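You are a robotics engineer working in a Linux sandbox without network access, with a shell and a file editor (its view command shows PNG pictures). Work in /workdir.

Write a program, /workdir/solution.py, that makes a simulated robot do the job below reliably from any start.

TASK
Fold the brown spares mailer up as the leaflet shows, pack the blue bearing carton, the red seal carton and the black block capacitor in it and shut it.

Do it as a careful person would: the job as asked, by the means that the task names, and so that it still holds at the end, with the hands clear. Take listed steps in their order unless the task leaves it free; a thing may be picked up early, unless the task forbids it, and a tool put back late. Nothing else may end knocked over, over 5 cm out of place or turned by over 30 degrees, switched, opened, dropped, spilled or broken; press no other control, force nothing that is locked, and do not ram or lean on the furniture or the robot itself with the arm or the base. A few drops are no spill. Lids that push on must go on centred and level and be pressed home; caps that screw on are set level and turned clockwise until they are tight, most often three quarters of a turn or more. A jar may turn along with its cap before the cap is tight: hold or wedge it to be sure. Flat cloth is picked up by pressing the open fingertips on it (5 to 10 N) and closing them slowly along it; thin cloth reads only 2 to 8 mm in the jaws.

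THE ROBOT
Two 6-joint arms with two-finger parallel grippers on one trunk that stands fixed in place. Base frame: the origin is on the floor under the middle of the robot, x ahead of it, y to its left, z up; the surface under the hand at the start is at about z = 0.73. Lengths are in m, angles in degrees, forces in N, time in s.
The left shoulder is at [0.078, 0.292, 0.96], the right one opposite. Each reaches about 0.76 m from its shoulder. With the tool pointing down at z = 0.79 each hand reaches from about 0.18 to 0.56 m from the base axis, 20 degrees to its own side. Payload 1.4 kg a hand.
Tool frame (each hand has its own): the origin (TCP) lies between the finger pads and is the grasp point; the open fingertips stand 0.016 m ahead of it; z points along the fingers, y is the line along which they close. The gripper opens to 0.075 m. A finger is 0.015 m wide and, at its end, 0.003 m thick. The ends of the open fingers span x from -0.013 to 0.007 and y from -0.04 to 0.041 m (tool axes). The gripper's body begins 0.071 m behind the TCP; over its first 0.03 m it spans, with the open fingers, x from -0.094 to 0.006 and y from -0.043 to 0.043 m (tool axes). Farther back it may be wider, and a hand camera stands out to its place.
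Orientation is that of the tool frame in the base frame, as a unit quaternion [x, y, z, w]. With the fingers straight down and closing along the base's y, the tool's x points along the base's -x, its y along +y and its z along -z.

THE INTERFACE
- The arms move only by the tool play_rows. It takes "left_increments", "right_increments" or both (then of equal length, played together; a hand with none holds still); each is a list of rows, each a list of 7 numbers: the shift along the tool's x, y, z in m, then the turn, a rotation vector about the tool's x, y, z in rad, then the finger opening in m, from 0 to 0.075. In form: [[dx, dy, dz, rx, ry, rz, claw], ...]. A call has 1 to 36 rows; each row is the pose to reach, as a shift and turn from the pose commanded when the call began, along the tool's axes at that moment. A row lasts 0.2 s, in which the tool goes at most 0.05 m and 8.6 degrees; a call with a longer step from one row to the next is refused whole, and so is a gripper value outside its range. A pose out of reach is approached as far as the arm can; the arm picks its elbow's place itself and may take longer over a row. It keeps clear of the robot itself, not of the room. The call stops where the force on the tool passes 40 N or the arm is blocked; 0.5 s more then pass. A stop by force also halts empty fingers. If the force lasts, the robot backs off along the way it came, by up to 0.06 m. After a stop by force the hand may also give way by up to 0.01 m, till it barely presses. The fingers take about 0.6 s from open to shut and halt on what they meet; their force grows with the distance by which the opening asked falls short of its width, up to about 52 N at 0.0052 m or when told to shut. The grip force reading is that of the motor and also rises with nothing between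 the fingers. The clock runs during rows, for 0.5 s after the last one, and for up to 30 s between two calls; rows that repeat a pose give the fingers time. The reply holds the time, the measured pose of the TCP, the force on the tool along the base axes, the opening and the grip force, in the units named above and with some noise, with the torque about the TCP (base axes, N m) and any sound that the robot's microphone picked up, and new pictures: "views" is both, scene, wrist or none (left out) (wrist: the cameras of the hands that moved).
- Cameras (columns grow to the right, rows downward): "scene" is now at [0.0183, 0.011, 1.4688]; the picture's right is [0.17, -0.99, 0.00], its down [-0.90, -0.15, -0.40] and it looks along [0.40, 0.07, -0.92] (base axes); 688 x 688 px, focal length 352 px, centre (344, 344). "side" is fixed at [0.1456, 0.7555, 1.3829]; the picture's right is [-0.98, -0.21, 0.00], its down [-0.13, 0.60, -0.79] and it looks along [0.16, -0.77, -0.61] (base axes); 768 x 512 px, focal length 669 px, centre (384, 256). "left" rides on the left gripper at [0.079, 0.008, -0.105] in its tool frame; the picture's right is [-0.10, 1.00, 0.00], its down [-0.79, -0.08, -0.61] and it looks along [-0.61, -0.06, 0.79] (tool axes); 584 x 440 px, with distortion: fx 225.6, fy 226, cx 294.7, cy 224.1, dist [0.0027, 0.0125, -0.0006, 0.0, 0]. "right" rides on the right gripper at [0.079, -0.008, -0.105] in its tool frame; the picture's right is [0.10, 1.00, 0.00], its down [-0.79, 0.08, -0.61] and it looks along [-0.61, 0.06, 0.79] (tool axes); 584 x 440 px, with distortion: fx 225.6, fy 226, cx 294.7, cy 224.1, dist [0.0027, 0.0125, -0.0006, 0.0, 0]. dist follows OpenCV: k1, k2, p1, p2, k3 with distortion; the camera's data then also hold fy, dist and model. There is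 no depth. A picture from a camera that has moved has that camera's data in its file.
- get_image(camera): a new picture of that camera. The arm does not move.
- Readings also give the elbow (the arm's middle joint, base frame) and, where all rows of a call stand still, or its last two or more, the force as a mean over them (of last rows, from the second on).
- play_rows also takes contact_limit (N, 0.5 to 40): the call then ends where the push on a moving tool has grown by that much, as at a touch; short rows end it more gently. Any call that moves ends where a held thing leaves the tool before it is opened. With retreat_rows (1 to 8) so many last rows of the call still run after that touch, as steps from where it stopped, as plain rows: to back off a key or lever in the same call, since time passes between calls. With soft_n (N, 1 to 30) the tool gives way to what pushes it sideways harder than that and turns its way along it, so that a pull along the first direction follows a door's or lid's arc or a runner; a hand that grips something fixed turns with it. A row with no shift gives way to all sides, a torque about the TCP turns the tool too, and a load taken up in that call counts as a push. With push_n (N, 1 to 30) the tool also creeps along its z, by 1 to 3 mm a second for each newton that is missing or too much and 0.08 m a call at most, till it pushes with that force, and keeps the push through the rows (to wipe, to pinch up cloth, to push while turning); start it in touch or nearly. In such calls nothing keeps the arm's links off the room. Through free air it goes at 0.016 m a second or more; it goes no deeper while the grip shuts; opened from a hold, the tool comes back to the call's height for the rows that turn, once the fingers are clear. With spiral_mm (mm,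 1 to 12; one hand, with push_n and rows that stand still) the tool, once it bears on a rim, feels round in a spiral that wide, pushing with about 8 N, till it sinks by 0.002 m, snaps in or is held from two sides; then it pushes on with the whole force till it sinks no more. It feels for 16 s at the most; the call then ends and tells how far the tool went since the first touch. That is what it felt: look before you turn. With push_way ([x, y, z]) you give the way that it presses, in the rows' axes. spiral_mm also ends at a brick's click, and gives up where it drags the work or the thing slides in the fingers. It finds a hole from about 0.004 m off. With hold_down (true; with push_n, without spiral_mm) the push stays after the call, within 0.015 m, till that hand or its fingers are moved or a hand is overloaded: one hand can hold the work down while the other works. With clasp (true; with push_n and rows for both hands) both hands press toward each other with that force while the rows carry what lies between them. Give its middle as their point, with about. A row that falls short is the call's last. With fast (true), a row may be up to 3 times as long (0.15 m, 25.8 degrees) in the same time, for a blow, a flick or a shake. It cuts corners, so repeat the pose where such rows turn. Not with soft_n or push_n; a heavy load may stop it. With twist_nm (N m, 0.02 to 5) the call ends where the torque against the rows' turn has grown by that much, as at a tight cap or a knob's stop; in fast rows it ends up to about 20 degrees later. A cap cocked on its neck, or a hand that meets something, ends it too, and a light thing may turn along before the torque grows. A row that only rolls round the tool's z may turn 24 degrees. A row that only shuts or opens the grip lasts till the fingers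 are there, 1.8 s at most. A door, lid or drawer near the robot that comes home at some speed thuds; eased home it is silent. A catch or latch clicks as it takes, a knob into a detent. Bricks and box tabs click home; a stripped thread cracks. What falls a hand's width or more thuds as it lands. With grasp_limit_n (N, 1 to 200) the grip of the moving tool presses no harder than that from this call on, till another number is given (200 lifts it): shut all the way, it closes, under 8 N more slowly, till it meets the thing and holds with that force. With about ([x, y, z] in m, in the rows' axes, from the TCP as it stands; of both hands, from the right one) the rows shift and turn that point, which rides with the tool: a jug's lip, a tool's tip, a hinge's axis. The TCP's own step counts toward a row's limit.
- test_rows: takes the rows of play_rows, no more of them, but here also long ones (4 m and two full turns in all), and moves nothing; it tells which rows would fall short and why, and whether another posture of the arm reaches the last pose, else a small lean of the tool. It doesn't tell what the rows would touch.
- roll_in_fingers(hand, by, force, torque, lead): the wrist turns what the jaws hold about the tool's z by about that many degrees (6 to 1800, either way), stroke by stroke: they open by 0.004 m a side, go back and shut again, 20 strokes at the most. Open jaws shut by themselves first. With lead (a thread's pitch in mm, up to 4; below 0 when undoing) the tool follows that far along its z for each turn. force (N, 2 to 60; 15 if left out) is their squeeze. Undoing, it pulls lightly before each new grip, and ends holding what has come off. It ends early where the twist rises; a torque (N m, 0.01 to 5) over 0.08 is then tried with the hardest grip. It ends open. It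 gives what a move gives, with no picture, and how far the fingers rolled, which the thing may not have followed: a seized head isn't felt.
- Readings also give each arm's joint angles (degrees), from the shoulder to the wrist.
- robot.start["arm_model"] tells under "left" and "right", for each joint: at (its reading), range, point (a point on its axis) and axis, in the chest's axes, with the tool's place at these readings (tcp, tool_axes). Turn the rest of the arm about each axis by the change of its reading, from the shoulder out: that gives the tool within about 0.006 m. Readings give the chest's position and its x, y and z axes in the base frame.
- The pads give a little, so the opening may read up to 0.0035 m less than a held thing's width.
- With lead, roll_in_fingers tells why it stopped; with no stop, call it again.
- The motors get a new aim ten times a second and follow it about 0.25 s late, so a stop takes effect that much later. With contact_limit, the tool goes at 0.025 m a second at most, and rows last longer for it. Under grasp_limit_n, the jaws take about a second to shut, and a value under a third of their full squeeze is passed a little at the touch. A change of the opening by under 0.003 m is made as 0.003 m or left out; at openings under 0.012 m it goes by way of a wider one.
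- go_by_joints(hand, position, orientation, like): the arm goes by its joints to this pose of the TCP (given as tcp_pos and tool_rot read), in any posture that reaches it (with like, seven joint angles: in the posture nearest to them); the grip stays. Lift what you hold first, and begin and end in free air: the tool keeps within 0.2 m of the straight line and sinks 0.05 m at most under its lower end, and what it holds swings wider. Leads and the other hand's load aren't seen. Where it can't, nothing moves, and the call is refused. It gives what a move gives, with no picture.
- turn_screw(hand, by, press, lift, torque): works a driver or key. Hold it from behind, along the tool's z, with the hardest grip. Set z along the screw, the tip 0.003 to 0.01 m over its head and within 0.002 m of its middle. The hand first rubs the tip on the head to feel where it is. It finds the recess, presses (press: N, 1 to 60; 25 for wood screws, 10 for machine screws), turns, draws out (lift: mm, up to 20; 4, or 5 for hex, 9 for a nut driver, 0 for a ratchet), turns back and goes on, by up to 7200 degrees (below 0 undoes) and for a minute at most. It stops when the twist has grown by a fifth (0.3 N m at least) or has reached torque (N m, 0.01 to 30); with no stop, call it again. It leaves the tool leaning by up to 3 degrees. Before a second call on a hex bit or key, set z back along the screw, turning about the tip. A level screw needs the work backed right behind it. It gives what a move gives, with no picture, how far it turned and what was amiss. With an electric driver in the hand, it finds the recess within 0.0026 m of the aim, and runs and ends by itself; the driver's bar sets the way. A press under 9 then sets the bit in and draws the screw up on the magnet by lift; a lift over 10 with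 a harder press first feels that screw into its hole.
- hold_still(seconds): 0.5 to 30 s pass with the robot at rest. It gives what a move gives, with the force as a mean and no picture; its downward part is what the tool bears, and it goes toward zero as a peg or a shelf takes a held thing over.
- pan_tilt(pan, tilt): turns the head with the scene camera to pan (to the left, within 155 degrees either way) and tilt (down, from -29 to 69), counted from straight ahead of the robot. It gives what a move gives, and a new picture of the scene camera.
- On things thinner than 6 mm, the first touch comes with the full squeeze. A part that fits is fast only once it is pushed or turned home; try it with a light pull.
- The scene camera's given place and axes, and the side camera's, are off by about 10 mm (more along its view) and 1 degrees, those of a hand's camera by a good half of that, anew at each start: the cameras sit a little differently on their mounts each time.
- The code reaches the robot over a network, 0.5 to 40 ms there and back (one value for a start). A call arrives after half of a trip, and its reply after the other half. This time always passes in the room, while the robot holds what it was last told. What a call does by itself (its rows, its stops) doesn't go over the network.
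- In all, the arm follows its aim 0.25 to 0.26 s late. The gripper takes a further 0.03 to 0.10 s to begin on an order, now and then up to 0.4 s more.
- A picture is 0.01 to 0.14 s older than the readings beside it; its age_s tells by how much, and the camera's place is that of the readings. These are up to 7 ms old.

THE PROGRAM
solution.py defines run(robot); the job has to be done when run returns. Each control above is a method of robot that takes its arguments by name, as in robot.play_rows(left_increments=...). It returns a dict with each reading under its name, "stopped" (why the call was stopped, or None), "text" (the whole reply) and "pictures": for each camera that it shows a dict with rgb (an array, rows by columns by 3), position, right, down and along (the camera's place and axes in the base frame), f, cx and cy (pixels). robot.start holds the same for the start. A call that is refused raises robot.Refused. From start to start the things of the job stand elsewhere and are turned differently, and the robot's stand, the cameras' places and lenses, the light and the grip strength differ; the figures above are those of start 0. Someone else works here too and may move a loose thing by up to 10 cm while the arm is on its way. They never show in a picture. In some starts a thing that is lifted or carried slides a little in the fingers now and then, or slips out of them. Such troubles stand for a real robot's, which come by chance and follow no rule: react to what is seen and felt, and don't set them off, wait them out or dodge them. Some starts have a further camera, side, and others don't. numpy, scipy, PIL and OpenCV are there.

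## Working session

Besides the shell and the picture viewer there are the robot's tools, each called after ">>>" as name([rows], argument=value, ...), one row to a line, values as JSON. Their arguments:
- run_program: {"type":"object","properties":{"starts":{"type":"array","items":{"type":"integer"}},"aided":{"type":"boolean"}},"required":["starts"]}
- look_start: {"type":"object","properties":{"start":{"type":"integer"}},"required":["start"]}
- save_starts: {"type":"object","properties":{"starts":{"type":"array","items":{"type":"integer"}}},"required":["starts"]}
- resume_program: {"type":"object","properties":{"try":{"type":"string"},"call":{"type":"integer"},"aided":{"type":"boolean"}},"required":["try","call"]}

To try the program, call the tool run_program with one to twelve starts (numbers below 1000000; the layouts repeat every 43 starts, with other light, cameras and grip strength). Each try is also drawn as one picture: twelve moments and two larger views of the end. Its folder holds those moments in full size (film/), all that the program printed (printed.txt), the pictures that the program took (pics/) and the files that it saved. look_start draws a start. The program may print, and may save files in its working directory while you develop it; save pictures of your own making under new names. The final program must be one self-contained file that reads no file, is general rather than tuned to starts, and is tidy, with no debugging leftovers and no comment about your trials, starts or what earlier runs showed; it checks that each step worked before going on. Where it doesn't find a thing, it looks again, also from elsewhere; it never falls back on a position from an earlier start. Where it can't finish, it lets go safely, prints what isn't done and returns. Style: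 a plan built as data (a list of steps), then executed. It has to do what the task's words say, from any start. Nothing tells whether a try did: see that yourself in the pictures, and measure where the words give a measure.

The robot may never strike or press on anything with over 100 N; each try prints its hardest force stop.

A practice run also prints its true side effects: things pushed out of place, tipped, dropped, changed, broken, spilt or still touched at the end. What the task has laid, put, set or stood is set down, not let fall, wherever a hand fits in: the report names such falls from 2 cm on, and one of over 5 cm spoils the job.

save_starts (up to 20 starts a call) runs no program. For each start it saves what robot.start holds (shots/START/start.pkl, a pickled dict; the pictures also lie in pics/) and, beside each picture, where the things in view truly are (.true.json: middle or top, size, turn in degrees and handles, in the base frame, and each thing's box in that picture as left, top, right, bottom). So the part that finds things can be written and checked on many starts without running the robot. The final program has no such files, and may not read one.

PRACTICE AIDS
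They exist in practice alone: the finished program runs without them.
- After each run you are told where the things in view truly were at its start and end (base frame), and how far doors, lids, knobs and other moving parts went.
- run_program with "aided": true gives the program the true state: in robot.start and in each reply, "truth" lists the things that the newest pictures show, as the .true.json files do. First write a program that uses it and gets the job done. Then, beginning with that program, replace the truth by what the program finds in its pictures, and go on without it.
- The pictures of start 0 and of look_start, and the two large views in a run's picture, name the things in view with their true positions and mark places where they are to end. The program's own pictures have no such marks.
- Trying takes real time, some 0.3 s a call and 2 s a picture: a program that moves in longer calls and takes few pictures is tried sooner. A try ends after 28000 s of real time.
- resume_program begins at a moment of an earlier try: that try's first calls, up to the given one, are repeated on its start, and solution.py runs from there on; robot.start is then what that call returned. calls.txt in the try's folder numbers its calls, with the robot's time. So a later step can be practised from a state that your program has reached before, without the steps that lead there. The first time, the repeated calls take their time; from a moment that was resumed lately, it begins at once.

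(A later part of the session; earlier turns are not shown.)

```bash
cd /workdir && for i in 1 2 3 4 5 6 7 8; do echo "== e$i"; grep -v "^\s*$" dev/e$i.py | cut -c1-170 | head -22; done | head -150
```

```text
== e1
def run(robot):
    b=Bot(robot); B=b.box()
    P=lambda x,y,z:(B@[x/1e3,y/1e3,z/1e3,1])[:3]
    b.move(left=(tip_pose(DOWN,[.3,.25,.9]),0.0),right=(tip_pose(DOWN,[.3,-.25,.9]),0.0),views='scene')
    for h,p in(('right',P(180,85,0)),('left',P(-180,85,0)),('right',P(0,0,0))):
        b.move(**{h:tip_pose(DOWN,p+[0,0,.06])}); b.show(h)
        b.move(**{h:tip_pose(DOWN,p+[0,0,.015])},views='wrist'); b.show(h)
        for z in (12,9,6,3,0,-3,-6,-10,-15,-20):
            b.move(**{h:tip_pose(DOWN,p+[0,0,z/1e3])},hold=2); b.show(h,z)
        b.call('get_image',camera=h)
        b.move(**{h:tip_pose(DOWN,p+[0,0,-.008])},hold=2); b.show(h,-8)
        for d in(3,6,10,15,20,30):
            b.move(**{h:tip_pose(DOWN,p+[d/1e3,0,-.008])},hold=2); b.show(h,'x%d'%d)
        for d in(3,6,10,15,20,30):
            b.move(**{h:tip_pose(DOWN,p+[.03,d/1e3,-.008])},hold=2); b.show(h,'y%d'%d)
        b.move(**{h:tip_pose(DOWN,p+[0.03,0.03,.1])},views='scene'); b.show(h); b.angles()
    b.save()
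== e2
def run(robot):
    b=Bot(robot); B=b.box()
    b.move(left=(tip_pose(DOWN,[.3,.25,.9]),0.075),right=(tip_pose(DOWN,[.3,-.25,.9]),0.0),views='scene')
    dn=(0,0,-1)
    b.move(left=tp(B,(-50,0,40),dn,(-1,0,0)))
    b.move(left=tp(B,(-50,0,-7),dn,(-1,0,0)),v=.05,views='both'); b.show('left')
    tl=lambda t:(-sind(t),0,-cosd(t))
    for name,z,x,op in (('V2',tl(0),(0,-1,0),0),('V2b',tl(12),(0,-1,0),0),('V3',tl(12),(0,-1,0),75),('V3b',tl(30),(0,-1,0),75),('V1',tl(0),(-1,-.3,0),0),('V4',tl(25),(-1,
        B=b.box(); print(name)
        R=frame(z,x); off=R[:,1]*np.sign(R[0,1])*op/2
        T=lambda xx,zz:(tp(B,np.array((xx,-28,zz))-off,z,x),op/1e3)
        b.move(right=T(236,40)); b.move(right=T(236,8),views='wrist')
        b.move(right=T(236,-3),v=.02,hold=2); b.show('right')
        z0=(b.tip('right')[2]-.73)*1e3+off[2]+0.3; print('z0',z0)
        b.move(right=T(236,z0-.3),hold=2); b.show('right')
        for xx in (226,216,208):
            b.move(right=T(xx,z0-.3),hold=2,v=.02); b.show('right',xx)
        b.call('get_image',camera='right')
        for xx,zz in ((208,3),(208,8),(208,16)):
            b.move(right=T(xx,z0+zz),hold=2,v=.02,views='both'); b.show('right',(xx,zz)); b.angles()
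        b.move(right=T(250,20)); b.move(right=T(250,40),views='both'); b.angles()
    b.save()
== e3
def run(robot):
    b=Bot(robot); B=b.box()
    b.move(left=(tip_pose(DOWN,[.3,.25,.9]),0.075),right=(tip_pose(DOWN,[.3,-.25,.9]),0.0),views='scene')
    z=(sind(35),0,-cosd(35)); x=(-1,0,0)
    b.move(left=tp(B,(-25,0,40),z,x))
    b.move(left=press('left',tp(B,(-25,0,7),z,x),np.array([0,0,-18])),v=.05,views='both'); b.show('left')
    def fw():
        print('      wall',b.truth.get('m front wall',{}).get('now'),'tilt',b.truth.get('m',{}).get('tilt'))
    for t,F in ((15,4),(15,7)):
        print('tilt',t,'F',F); B=b.box()
        z=(-sind(t),0,-cosd(t)); x=(1,0,0)
        T=lambda y,zz:tp(B,(60,y,zz),z,x)
        b.move(right=T(-124,40)); b.move(right=T(-124,8))
        b.move(right=T(-124,-1),v=.02,hold=2); b.show('right')
        z0=(b.tip('right')[2]-.73)*1e3+0.2
        def arc(a,R,F,Fz=0): return press('right',T(-51.6-R*cosd(a)-3,z0+R*sind(a)),B[:3,:3]@[0,F*cosd(a),-F*sind(a)-Fz])
        b.move(right=[arc(0,63,0,1.5),arc(0,63,F,1.5)],v=.02,hold=1); b.show('right')
        for a in (0,3,6,10,15,20,30):
            b.move(right=arc(a,63,F),v=.03,views='both',hold=1); b.show('right',a); fw()
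        if b.truth['m front wall']['now']>15: break
        b.move(right=T(-140,40),views='scene')
    else:
== e4
def fp(B,p,z,x,side,op):
    R=frame(z,x); return B@pose(R,np.array(p)/1e3-R@np.array([0,side*op/2,0.016]))
def run(robot):
    b=Bot(robot); B=b.box()
    b.move(left=(tip_pose(DOWN,[.3,.25,.9]),0.0),right=(tip_pose(DOWN,[.3,-.25,.9]),0.075),views='scene')
    z=(sind(40),0,-cosd(40)); x=(0,-1,0)
    b.move(left=tp(B,(-35,5,40),z,x))
    b.move(left=press('left',tp(B,(-35,5,9),z,x),np.array([0,0,-14])),v=.05,views='scene'); b.show('left')
    def fw(): return b.truth.get('m front wall',{}).get('now')
    op=.075
    for t,F in ((20,4),(5,5),(30,6)):
        print('tilt',t,'F',F); B=b.box()
        z=(-sind(10),sind(t),-cosd(t)); x=(1,0,0)
        T=lambda y,zz:fp(B,(60,y,zz),z,x,1,op)
        b.move(right=T(-123,40)); b.move(right=T(-123,8))
        b.move(right=T(-123,-1),v=.02,hold=2); b.show('right')
        z0=((b.meas('right')@[0,op/2,.016,1])[2]-.73)*1e3+0.2; print(z0)
        def arc(a,R,F,Fz=0): return press('right',T(-51.6-R*cosd(a),z0+R*sind(a)),B[:3,:3]@[0,F*cosd(a),-F*sind(a)-Fz])
        b.move(right=[arc(0,63,0,1.5),arc(0,63,F,1.5)],v=.02,hold=1); b.show('right')
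        for a in (3,6,10,15,20,30):
            b.move(right=arc(a,63,F),v=.03,views='both' if a in(6,20) else 'scene',hold=1); b.show('right',(a,fw()))
            if a>=10 and fw()<3: break
== e5
def run(robot):
    b=Bot(robot); out=[]
    b.move(left=(tip_pose(DOWN,[.25,.4,1.0]),0.0),right=(tip_pose(DOWN,[.3,-.25,1.0]),0.075))
    b.call('pan_tilt',pan=-12,tilt=18); bg=b.r['pictures']['scene']; out.append(('bg',bg,None,None,None))
    def T(a): return pose(frame((0,1,0),(sind(a),0,cosd(a))),[.26,0.03,1.37])
    ok=[a for a in range(0,361,5) if (lambda q:(q>LO+3).all() and (q<HI-3).all())(ik('right',T(a))[0])]
    print(ok); a0=ok[len(ok)//2]
    M=T(a0); b.call('go_by_joints',hand='right',position=list(M[:3,3]),orientation=list(Rot.from_matrix(M[:3,:3]).as_quat())); b.cmd['right']=M
    ang=[a for a in ok if a%15==0]
    for op,aa in ((.075,ang),(0.0,ang[::-1])):
        for a in aa:
            b.move(right=(T(a),op),w=42,hold=2,views='scene')
            out.append((a,b.r['pictures']['scene'],b.meas('right'),b.r['right_joint angles'],op))
    pickle.dump(out,open('tt.pkl','wb'))
== e6
def fp(B,p,z,x,off):
    R=frame(z,x); return B@pose(R,np.array(p)/1e3-R@np.array(off)/1e3)
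def run(robot):
    b=Bot(robot); B=b.box()
    b.move(left=(tip_pose(DOWN,[.3,.25,.9]),0.0),right=(tip_pose(DOWN,[.3,-.25,.9]),0.0),views='scene')
    z=(sind(40),0,-cosd(40)); x=(0,-1,0)
    b.move(left=tp(B,(-35,5,40),z,x))
    b.move(left=press('left',tp(B,(-35,5,2),z,x),np.array([0,0,-28])),v=.05,views='scene'); b.show('left')
    def fw(): return b.truth.get('m front wall',{}).get('now')
    def mf(): return np.round(b.r.get('right_mean force',b.r['right_force']),1)
    for name,t,F,x,op,off in (('flank',12,9,(1,0,0),0,(0,-3,16)),('inner',8,9,(1,0,0),.075,(0,37.5,16)),('flank',5,12,(1,0,0),0,(0,-3,16))):
        B=b.box(); print(name,t,F,B[:2,3])
        z=(0,sind(t),-cosd(t))
        T=lambda y,zz:fp(B,(65,y,zz),z,x,off)
        b.move(right=[(T(-123,40),op),T(-121,8)])
        b.move(right=T(-121,-1.5),v=.02,hold=2)
        pt=lambda:((inv(B)@b.meas('right')@[*(np.array(off)/1e3),1])[:3]*1e3).round(1)
        z0=pt()[2]; print(' table',pt(),mf())
        def arc(a,R,F,Fz=0): return press('right',T(-51.6-R*cosd(a),z0+R*sind(a)),B[:3,:3]@[0,F*cosd(a),-F*sind(a)-Fz])
        b.move(right=[arc(0,63,0,2),arc(0,63,3,3),arc(0,63,F,3)],v=.03,hold=3); print(' push',pt(),mf())
        for a in (2,4,6,8,11,15,20,30):
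            b.move(right=arc(a,63,F,2),v=.03,views='both' if a in(6,20) else 'scene',hold=3); print(' ',a,fw(),pt(),mf())
== e7
def run(robot):
    b=Bot(robot); B=b.box()
    b.move(left=(tip_pose(DOWN,[.3,.25,.9]),0.0),right=(tip_pose(DOWN,[.3,-.25,.9]),0.075),views='scene')
    def fw(): return b.truth.get('m front wall',{}).get('now')
    def mf(): return np.round(b.r.get('right_mean force',b.r['right_force']),1)
    x=(1,0,0); X=40
    def pt(s): return ((inv(B)@b.meas('right')@[0,s*b.r['right_opening']/2,.016,1])[:3]*1e3).round(1)
    def st(*a): print(*a,'wall',fw(),'O',pt(1),'I',pt(-1),'F',mf(),'op',b.r['right_opening'],b.r['right_finger_force'])
    Z=lambda t:(0,sind(t),-cosd(t))
    O=lambda t,zz:fp(B,(X,-118,zz),Z(t),x,(0,37.5,16))
    b.move(right=[O(6,40),O(6,6)]); b.move(right=O(6,-1.5),v=.02,hold=3,views='both'); st('O down')
    z0=pt(1)[2]
    def I(t,P,op=73): off=(0,-op/2,16); return load('right',fp(B,(X,-43,z0+3),Z(t),x,off),(0,0,-P),off)
    b.move(right=I(3,16,75),v=.02,w=10,hold=3); st('I down')
    b.move(right=(None,0.0),hold=8,grasp_limit_n=9,views='both'); st('squeeze')
    for t in (0,-4,-8,-14,-22,-30,-40):
        b.move(right=I(t,16,b.r['right_opening']*1e3),w=20,hold=3,views='both' if t in(-8,-30) else 'scene'); st(t)
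        if t<-6 and fw()<2: break
    b.move(right=(None,0.075),hold=4,grasp_limit_n=200,views='both'); st('open')
    b.move(right=pose(p=(0,0,.05))@b.cmd['right'],views='scene'); st('up'); b.angles()
    b.call('hold_still',seconds=5); b.call('get_image',camera='scene'); print('later',fw())
    if fw()<12: b.save(); return
== e8
def run(robot):
```

```bash
cd /workdir; ls; wc -l src/*; cat build.sh; cat src/e_arms.py
```

```text
build.sh
dev
pics
runs
shots
solution.py
src
start0
tools
  262 src/a_geom.py
   85 src/b_model.py
  191 src/c_vision.py
  162 src/d_find.py
  164 src/e_arms.py
  321 src/f_job.py
  392 src/g_fold.py
   52 src/h_plan.py
 1629 total
#!/bin/bash
# build.sh            -> final solution.py
# build.sh dev [file] -> solution.py with the dev hook and an optional settings file
cd /workdir
python - "$@" <<'P'
import sys,glob
s='\n\n'.join(open(f).read().rstrip()+'\n' for f in sorted(glob.glob('src/*.py')))
if len(sys.argv)>1:
    s+=open('dev/hook.py').read()
    for a in sys.argv[2:]: s+='\n'+(open(a).read() if a.endswith('.py') else a)+'\n'
compile(s,'solution.py','exec'); open('solution.py','w').write(s)
P
# ---------------------------------------------------------------- the robot

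SCENE = 0
CAMERAS = {SCENE: "scene", **HAND}
SAG = np.array([0, 0.07, 0.04, 0.4, 0, 0])


class Failed(Exception):
    """A step did not come out as it should."""


def sag(side, q):
    """How far the joints give under the arm's weight beyond what their motors read."""
    T, places, ways = arm_at(side, q)
    centres = np.array([places[1:3].mean(0), places[2:4].mean(0), places[3], places[4], apply(T, (-35, 0, -100))])
    masses = np.array([1.5, 1.2, 0.5, 0.5, 1.0]) * (np.array([1, 2, 2, 3, 5]) >= np.arange(6)[:, None])
    levers = masses @ centres - masses.sum(1, keepdims=True) * places
    return SAG * -9.8e-3 * np.cross(ways, levers)[:, 2]


class Calibration:
    """Learns from pictures of the flat blank how the joints and the cameras really sit."""

    def __init__(self):
        self.joints = {side: np.zeros(6) for side in SIDES}
        self.mounts = {camera: np.zeros(6) for camera in CAMERAS}
        self.frames, self.sightings = [], []

    def true_tool(self, side, reading):
        q = joints_for(side, reading)[0]
        return arm_at(side, q + self.joints[side] + sag(side, q))[0]

    def tool_to_ask(self, side, T):
        q = joints_for(side, T)[0]
        return T @ inv(arm_at(side, q)[0]) @ arm_at(side, q - self.joints[side] - sag(side, q))[0]

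    def camera(self, camera, given, reading):
        if camera != SCENE:
            given = self.true_tool(camera, reading) @ inv(reading) @ given
        return given @ nudge(self.mounts[camera])

    def add(self, view, seen_from, covariance):
        """Notes from where a camera sees the blank, as it lies at the last of the frames."""
        noise = covariance + np.diag([0.4] * 3 + [0.15] * 3) ** 2
        self.sightings.append((view.camera, view.given, view.reading, len(self.frames) - 1,
                               inv(self.frames[-1]) @ seen_from, inv(np.linalg.cholesky(noise))))

    def solve(self):
        """Fits joints, mounts and frames to all sightings; returns how well these agree."""
        start = [frame.copy() for frame in self.frames]
        spread = np.array([3] * 12 + [12, 12, 12, 1.5, 1.5, 1.5] + [8, 8, 8, 1, 1, 1] * 2 + [100] * 3 * len(start))

        def misses(v):
            self.joints = dict(zip(SIDES, v[:12].reshape(2, 6)))
            self.mounts = dict(zip((SCENE, *SIDES), v[12:30].reshape(3, 6)))
            self.frames = [frame @ nudge((x, y, 0, 0, 0, yaw)) for frame, (x, y, yaw) in zip(start, v[30:].reshape(-1, 3))]
            return np.concatenate([v / spread] + [scale @ nudge_of(inv(self.camera(*taken)) @ self.frames[number] @ seen)
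                                                  for *taken, number, seen, scale in self.sightings])

        def weigh(miss, part):
            sizes = (miss[len(spread):].reshape(-1, 6) ** 2).mean(1)
            return np.r_[np.ones(len(spread)), np.repeat(1 / (1 + part * sizes / 4), 6)]

        v = np.r_[[*self.joints.values(), *(self.mounts[c] for c in (SCENE, *SIDES))]].ravel()
        v = np.r_[v, np.zeros(3 * len(start))]
        for _ in range(3):
            v = gauss_newton(misses, v, weigh)[0]
        return np.sqrt((misses(v)[len(spread):].reshape(-1, 6) ** 2).mean(1))


class Arms:
    """Moves and reads the robot in corrected poses.  A waypoint is a pose, an opening or a pair of both."""

    def __init__(self, robot):
        self.robot, self.reply = robot, robot.start
        self.calibration, self.hues = Calibration(), {}
        self.asked = {side: self.reading(side) for side in SIDES}
        self.claw = {side: min(self.opening(side), 75) for side in SIDES}
        self.clicks = 0

    def call(self, name, **arguments):
        try:
            self.reply = getattr(self.robot, name)(**arguments)
        except self.robot.Refused as refusal:
            raise Failed(f"the robot refused a move ({refusal})")
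        self.clicks += "click" in str(self.reply.get("heard", ""))

    def reading(self, side):
        return pose(Rotation.from_quat(self.reply[HAND[side] + "_tool_rot"]).as_matrix(),
                    np.multiply(self.reply[HAND[side] + "_tcp_pos"], 1000))

    def tool(self, side):
        return self.calibration.true_tool(side, self.reading(side))

    def aim(self, side):
        return self.calibration.true_tool(side, self.asked[side])

    def opening(self, side):
        return self.reply[HAND[side] + "_opening"] * 1000

    def squeeze(self, side):
        return self.reply[HAND[side] + "_finger_force"]

    def force(self, side):
        return np.array(self.reply[HAND[side] + "_force"])

    def completed(self, side, waypoint, T, opening):
        """The pose and the opening to ask for at a waypoint, which keeps what it does not tell."""
        if np.isscalar(waypoint):
            return T, waypoint
        if isinstance(waypoint, tuple):
            waypoint, opening = waypoint
        return self.calibration.tool_to_ask(side, waypoint), opening

    def rows(self, paths, speed, spin):
        """The waypoints of the hands cut into rows that keep in step."""
        last = {side: (self.asked[side], self.claw[side]) for side in paths}
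        rows = {side: [] for side in paths}
        for i in range(max(map(len, paths.values()))):
            ends = {side: self.completed(side, path[min(i, len(path) - 1)], *last[side]) for side, path in paths.items()}
            legs = [nudge_of(inv(last[side][0]) @ ends[side][0]) for side in paths]
            count = int(np.ceil(max(max(norm(leg[:3]) / speed, norm(leg[3:]) / spin, 0.1) for leg in legs) / 0.2))
            for side in paths:
                (A, a), (B, b) = last[side], ends[side]
                rows[side] += [(between(A, B, k / count), a + (b - a) * k / count) for k in range(1, count + 1)]
            last = ends
        return rows

    def move(self, paths, speed=150, spin=35, dwell=0, may_stop=False, **options):
        """Plays the waypoints of one hand or both.  Returns whether they were played to the end."""
        rows = {side: steps + steps[-1:] * dwell for side, steps in self.rows(paths, speed, spin).items()}
        for first in range(0, len(rows[min(rows)]), 36):
            increments = {}
            for side, steps in rows.items():
                back = inv(self.asked[side])
                increments[HAND[side] + "_increments"] = [
                    [*map(float, nudge_of(back @ T) * np.repeat([1e-3, np.pi / 180], 3)), float(np.clip(claw, 0, 75)) / 1000]
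                    for T, claw in steps[first:first + 36]]
            self.call("play_rows", **increments, **options)
            for side, steps in rows.items():
                self.asked[side], self.claw[side] = steps[first:first + 36][-1]
                if self.reply["stopped"] or self.astray(side):
                    self.asked[side] = self.reading(side)
            if self.reply["stopped"]:
                if not may_stop:
                    raise Failed(self.reply["stopped"])
                return False
        return True

    def astray(self, side):
        """Whether the last rows of a hand fell short of what was asked."""
        miss = nudge_of(inv(self.asked[side]) @ self.reading(side))
        return any(key.startswith(HAND[side]) and "out of reach" in key for key in self.reply) and norm(miss) > 4

    def view(self, camera):
        view = View(self.robot.get_image(camera=CAMERAS[camera])["pictures"][CAMERAS[camera]])
        view.camera, view.reading = camera, None if camera == SCENE else self.reading(camera)
        view.pose = self.calibration.camera(camera, view.given, view.reading)
        view.blockers = [(BEAM, np.eye(4))] + [body for side in SIDES for body in
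                                               arm_solids(side, self.tool(side), self.opening(side), side != camera)]
        if camera not in self.hues:
            self.hues[camera] = guess_hues(view)
        view.bench, view.card = self.hues[camera]
        return view
```

```bash
cd /workdir; cat src/f_job.py
```

```text
# ---------------------------------------------------------------- the job

WORK, SWING = on_bench(385, 0, -90), on_bench(310, 0, -90)
MIDDLE = np.array([0, 55.0, 0])
DOWN = axes(-UP, np.array([-1.0, 0, 0]))
OPEN, HARD, GENTLE = 75, 200, 9
TOUCHES = [(side * x, y) for side in SIDES for x, y in ((193, 0), (125, 0), (55, 0), (60, -83), (60, 83), (55, 170), (45, 240))]
CALIBRATION_POSES = (((150, -40, 150), 0, (0, 0, 0)), ((170, 0, 130), 0, (0, 0, 90)), ((100, -50, 100), 0, (30, 0, 90)),
                     ((130, 40, 110), 0, (52, 25, 0)), ((200, 0, 80), 0, (52, 0, 0)), ((130, 14, 100), 38, (0, 0, 0)),
                     ((70, 50, 130), 0, (70, 0, 90)), ((110, -70, 100), 0, (32, 0, 60)))


def ready(side):
    return placed((270, -270 * side, 930), DOWN)


def aside(side):
    return placed((270, -330 * side, 970), DOWN)


def raised(T, height):
    return shift(z=height) @ T


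def expect(condition, complaint):
    if not condition:
        raise Failed(complaint)


def apart(A, B):
    """The distance and the angle between two poses."""
    return norm((A - B)[:3, 3]), norm(turn_of(inv(A) @ B))


class Bench:
    """What is where on the bench, and how to get the blank and the parts into place."""

    def __init__(self, robot):
        self.arms = Arms(robot)
        self.frame, self.angles = WORK, dict.fromkeys(PANELS, 0.0)
        self.places, self.packed, self.holds = {}, [], {}
        self.plan = whole_bench(5)
        self.top = self.clear = np.zeros(self.plan.shape, bool)

    def at(self, side, point, R, force=None, offset=TIP):
        """A tool pose given in the mailer's frame, pushing with a force."""
        T = self.frame @ placed(point, R, offset)
        return T if force is None else loaded(side, T, self.frame[:3, :3] @ force, offset)

    def go(self, side, *waypoints, **options):
        return self.arms.move({side: waypoints}, **options)

    def insist(self, side, waypoint, **options):
        """Goes to a waypoint even though card snaps away from the fingers on the way."""
        return self.go(side, waypoint, may_stop=True, **options) or self.go(side, waypoint, **options)

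    def both(self, path, **options):
        return self.arms.move({side: path(side) for side in SIDES}, **options)

    def close(self, side, limit=HARD):
        """Shuts the fingers till they rest, and returns their opening."""
        for _ in range(5):
            self.go(side, 0, grasp_limit_n=limit, may_stop=True)
            if self.arms.squeeze(side) > 0.5 * min(limit, 30):
                break
        return self.arms.opening(side)

    def press(self, side, force):
        """Bears down with a force, going by what is felt."""
        for _ in range(3):
            missing = force - self.arms.force(side)[2]
            if abs(missing) > 2.5:
                self.go(side, loaded(side, self.arms.aim(side), -missing * UP), dwell=1)

    def views(self, cameras=(SCENE, *SIDES)):
        return [self.arms.view(camera) for camera in cameras]

    def free(self, side, T, opening, things=()):
        """Whether an arm can take a pose without touching the robot's beam or the things."""
        if spare(side, T) < 5:
            return False
        points = np.vstack([apply(P, solid.points) for solid, P in arm_solids(side, T, opening)])
        return BEAM.gap(np.eye(4), points) > 15 and all(solid.gap(P, points) > 7 for solid, P in things)

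    def withdraw(self, side):
        """A hand lets go and backs away."""
        T = self.arms.tool(side)
        self.holds.pop(side, None)
        self.go(side, (T, self.arms.opening(side)), may_stop=True)
        self.go(side, min(self.arms.opening(side) + 38, OPEN), grasp_limit_n=HARD, may_stop=True)
        if T[2, 3] < BENCH + 170:
            self.go(side, raised(T @ shift(z=-80), 30), speed=100, may_stop=True)
        self.go(side, ready(side), may_stop=True)

    def recover(self):
        for side in SIDES:
            if side not in self.holds:
                self.withdraw(side)

    def let_go(self):
        for side in SIDES:
            self.withdraw(side)

    # ---- looking round

    def find_blank(self):
        self.both(lambda side: [(aside(side), OPEN)], grasp_limit_n=HARD)
        for pan, tilt in ((0, 58), (-20, 55), (20, 55), (0, 45)):
            self.arms.call("pan_tilt", pan=pan, tilt=tilt)
            self.arms.hues.clear()
            frame = find_blank(self.arms.view(SCENE))
            if frame is not None:
                self.frame = frame
                return
        raise Failed("the blank is not to be seen")

    def calibrate(self):
        """Looks at the blank from many postures, to learn where hands and cameras really are."""
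        calibration = self.arms.calibration
        views = self.views()
        for (x, y, z), tilt, lean in CALIBRATION_POSES:
            self.both(lambda side: [WORK @ placed((side * x, y, z), rx(tilt) @ leaning(side, *lean))], dwell=2)
            views += self.views(SIDES)
        self.both(lambda side: [aside(side)], dwell=2)
        views += self.views([SCENE])
        before, after = find_blank(views[0]), find_blank(views[-1])
        expect(before is not None and after is not None, "the blank is not to be seen")
        expect(max(apart(before, after)) < 3, "the blank was moved")
        calibration.frames.append(after)
        earlier = list(calibration.sightings)
        for search in (40, 0):
            calibration.sightings = list(earlier)
            for view in views:
                view.pose = calibration.camera(view.camera, view.given, view.reading)
                seen_from, fit = sight_blank(view, calibration.frames[-1], search * (view.camera != SCENE))
                if fit.share > 0.45 and fit.support > 25:
                    calibration.add(view, seen_from, fit.covariance)
            misses = calibration.solve()[len(earlier):]
        self.frame = calibration.frames[-1]
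        for camera in CAMERAS:
            self.arms.hues[camera] = measure_hues([view for view in views if view.camera == camera], self.frame)
        expect((misses < 2.5).sum() >= 14, "the pictures of the blank do not agree")

    def survey(self):
        """Finds the parts and maps the bench top."""
        self.both(lambda side: [aside(side)], dwell=2)
        self.map(self.views())

    def map(self, views):
        plan = self.plan
        self.places = {part: self.search(part, views) for part in PARTS}
        bare = np.any([(view.benchness(colours) > 0.75) & shown for view in views
                       for colours, shown in [view.plan(plan.grid)]], axis=0)
        bare = cv2.medianBlur(bare.astype(np.uint8), 3)
        _, labels, stats, _ = cv2.connectedComponentsWithStats(cv2.morphologyEx(bare, cv2.MORPH_OPEN, np.ones((3, 3))))
        points = plan.grid[(labels > 0) & (stats[labels, cv2.CC_STAT_AREA] * plan.step ** 2 > 2e4)][:, :2]
        expect(len(points), "the bench is not to be seen")
        ours = plan.mask(footprint(self.frame) + [part.footprint(T) for part, T in self.places.items()], 15)
        self.top = plan.mask([points[ConvexHull(points).vertices]])
        self.clear = self.top & (ours | (bare > 0))

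    def search(self, part, views):
        """Where a part lies: the views have their say on each other's best guesses."""
        guesses = [part.find(view)[1] for view in views]
        checks = [[part.find_near(view, guess, 14, 2) for view in views] for guess in guesses]
        score, frame = max(max(checks, key=lambda check: sum(max(score, 0) ** 2 for score, _ in check)),
                           key=lambda pair: pair[0])
        expect(score > 0.45, f"the {part.name} is not to be seen")
        return frame

    def span(self):
        """From where to where the bench is clear straight ahead of the robot."""
        ahead, xs = np.abs(self.plan.y[0]) < 140, self.plan.x[:, 0]
        edge = xs[(self.top[:, ahead].mean(1) > 0.5).argmax()]
        return edge, xs[((self.clear[:, ahead].mean(1) < 0.65) & (xs > edge + 300) | (xs == xs[-1])).argmax()]

    # ---- the parts

    def obstacles(self, but=None):
        things = [(part.solid, T) for part, T in self.places.items() if part is not but]
        return things + [(PANELS[name].solid, self.frame @ T) for name, T in unfold(self.angles).items()
                         if apply(T, PANELS[name].solid.corners)[:, 2].max() > 10]

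    def grips(self, part, place, tilts):
        """The ways in which the part's hand can take it, as poses in the part's frame, the easiest first."""
        side, things = part.side, self.obstacles(part)
        for tilt in tilts:
            grips = [placed((0, 0, 2.5 + 6.5 * sind(tilt)), rz(yaw) @ rx(tilt) @ leaning(side))
                     for yaw in range(0, 360, part.period)]
            for grip in sorted(grips, key=lambda grip: apart(ready(side), place @ grip)[1]):
                above = raised(place @ grip, 70)
                way = [place @ grip, above] + [between(above, ready(side), part) for part in (0.3, 0.6)]
                if all(self.free(side, T, part.span, things) for T in way):
                    yield grip

    def take(self, part, tilts):
        """Picks a part up, looking for it from just above.  Returns the grip."""
        side = part.side
        for _ in range(4):
            place = self.places[part]
            grip = next(self.grips(part, place, tilts), None)
            expect(grip is not None, f"the {part.name} lies where the hand cannot take it")
            self.go(side, (raised(place @ grip, 70), part.span), dwell=2)
            view = self.arms.view(side)
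            score, seen = part.find_near(view, part.find_near(view, place, 130, 4)[1], 8, 1)
            if score < 0.45:
                self.go(side, ready(side))
                self.places[part] = self.search(part, self.views())
                continue
            turned = wrap(yaw_of(seen) - yaw_of(place), part.period)
            self.places[part] = on_bench(*seen[:2, 3], yaw_of(place) + turned)
            if apart(place, seen)[0] < 15 and abs(turned) < 12:
                break
        else:
            raise Failed(f"the {part.name} is not where it was seen")
        T = self.places[part] @ grip
        self.go(side, raised(T, 40), dwell=1)
        down = self.go(side, T, speed=25, contact_limit=6, may_stop=True)
        if not (down or self.arms.tool(side)[2, 3] < T[2, 3] + 4) or abs(self.close(side, GENTLE) - part.size[0]) > 4:
            self.go(side, part.span)
            self.go(side, raised(T, 70))
            raise Failed(f"the hand missed the {part.name}")
        return grip

    def carry(self, part, *waypoints, **options):
        self.go(part.side, *waypoints, **options)
        expect(abs(self.arms.opening(part.side) - part.size[0]) < 4, f"the {part.name} slipped out")

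    def room(self, part):
        """Where on the bench a part is out of the way of all that happens to the blank."""
        plan, frames = self.plan, self.drag_path() + [on_bench(x, 0, -90) for x in (310, 350, 385)]
        swept = [shape for frame in frames for shape in footprint(frame)] + [np.array(oblong(345, 445, -320, 320))]
        return ~plan.mask(swept, 50) & (-part.side * plan.y > 205)

    def move_aside(self, part):
        """Puts a part where it is in nobody's way and easy to take for packing, unless it lies so already."""
        side, plan, room = part.side, self.plan, self.room(part)
        reach = np.hypot(plan.x - 60, plan.y + 300 * side)
        if plan.read(room & (reach < 560), self.places[part][:3, 3]) and next(self.grips(part, self.places[part], [30]), None) is not None:
            return
        others = plan.mask([other.footprint(T) for other, T in self.places.items() if other is not part])
        crowding = np.maximum(60 - plan.distance(~self.clear), 0) * 2 + np.maximum(80 - plan.distance(others), 0) * 2
        cost = (np.hypot(plan.x - self.places[part][0, 3], plan.y - self.places[part][1, 3]) * 0.1 + crowding
                + np.maximum(np.abs(reach - 410) - 110, 0) + 2 * plan.distance(room))
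        spots = [(plan.x.flat[i], plan.y.flat[i]) for i in np.argsort(cost, axis=None)[:600:4]]
        grip = self.take(part, (30, 15, 0, 38, 45, 52))
        for x, y in spots:
            facing = atan2d(y + 300 * side, x - 60) - atan2d(*-grip[1::-1, 0])
            place = on_bench(x, y, facing)
            way = [raised(between(self.places[part], place, share) @ grip, 35) for share in np.linspace(0, 1, 5)]
            if all(self.free(side, T, part.span) for T in way + [place @ grip]):
                self.carry(part, *way, raised(place @ grip, 10), speed=120)
                self.places[part] = place
                break
        self.go(side, self.places[part] @ grip, speed=25, contact_limit=4, may_stop=True)
        self.go(side, part.span)
        self.go(side, raised(self.places[part] @ grip, 70), ready(side))

    # ---- squaring the blank

    def goal(self):
        return on_bench(np.clip(self.span()[0] + 75, 365, 410), 0, -90)

    def drag_path(self):
        """Poses of the blank on its way to where it is folded, short of what stands behind it."""
        start, goal = (T @ shift(*MIDDLE) for T in (self.frame, self.goal()))
        distance, angle = apart(start, goal)
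        path = [between(start, goal, share) @ shift(*-MIDDLE) for share in np.linspace(0, 1, 2 + int(max(distance / 25, angle / 9)))]
        limit = max(self.span()[1] - 15, *(np.vstack(footprint(T))[:, 0].max() for T in (path[0], path[-1])))
        return [shift(x=min(0, limit - np.vstack(footprint(T))[:, 0].max())) @ T for T in path]

    def drag_ways(self, side, path):
        """For each place where a hand may press on the blank, its poses for as far as it can follow the path."""
        things = self.obstacles()
        for point in TOUCHES:
            way = (placed(p, WORK[:3, :3] @ rx(np.interp(p[0], (350, 620), (0, 35))) @ leaning(side, 20))
                   for p in (apply(T, (*point, CARD)) for T in path))
            yield list(takewhile(lambda T: self.free(side, T, 0, things), way))

    def best_drag(self, path):
        """The ways of both hands that get the blank farthest along its path."""
        def abreast(poses):
            return poses[0][1, 3] - poses[1][1, 3] > 130

        pairs = (list(takewhile(abreast, zip(*ways))) for ways in product(*(self.drag_ways(side, path) for side in SIDES)))
        best = max(pairs, key=lambda pair: len(pair) and len(pair) - abs(apart(*pair[0])[0] - 270) / 150)
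        expect(len(best) > 1, "the hands cannot drag the blank")
        return dict(zip(SIDES, zip(*best)))

    def drag(self, ways):
        """Both hands press on the blank and take it along, correcting their lag and their push at each waypoint."""
        def onward(side, a, b):
            A, B = ways[side][a], ways[side][b]
            catch_up = shift(*np.clip(0.7 * (A - self.arms.tool(side))[:2, 3], -12, 12))
            return [loaded(side, catch_up @ B @ inv(A) @ self.arms.aim(side), 0.8 * (self.arms.force(side)[2] - 8) * UP)]

        self.both(lambda side: [(raised(ways[side][0], 60), 0), raised(ways[side][0], 10)])
        self.both(lambda side: [ways[side][0]], speed=30)
        stops = [0, 0, *range(len(ways[LEFT])), -1, -1]
        for a, b in zip(stops, stops[1:]):
            self.both(lambda side: onward(side, a, b), speed=80)
        self.both(lambda side: [self.arms.tool(side), raised(self.arms.tool(side), 60)], speed=80)

    def find_flat(self):
        """Finds the flat blank anew."""
        views = self.views()
        frame = find_blank(views[0])
        expect(frame is not None, "the blank is not to be seen")
        fit = EdgeFit(views, lambda v: (frame @ nudge((v[0], v[1], 0, 0, 0, v[2])), {}), (10, 10, 3), (8, 5, 4, 4))
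        self.frame = fit.frame

    def square_blank(self):
        """Drags the blank with the fingertips to the middle of the bench, its lid away from the robot."""
        for _ in range(8):
            self.both(lambda side: [aside(side)], dwell=1)
            self.find_flat()
            distance, angle = apart(self.frame, self.goal())
            if distance < 12 and angle < 4:
                return
            self.drag(self.best_drag(self.drag_path()))
        raise Failed("the blank does not stay where it is dragged")
```

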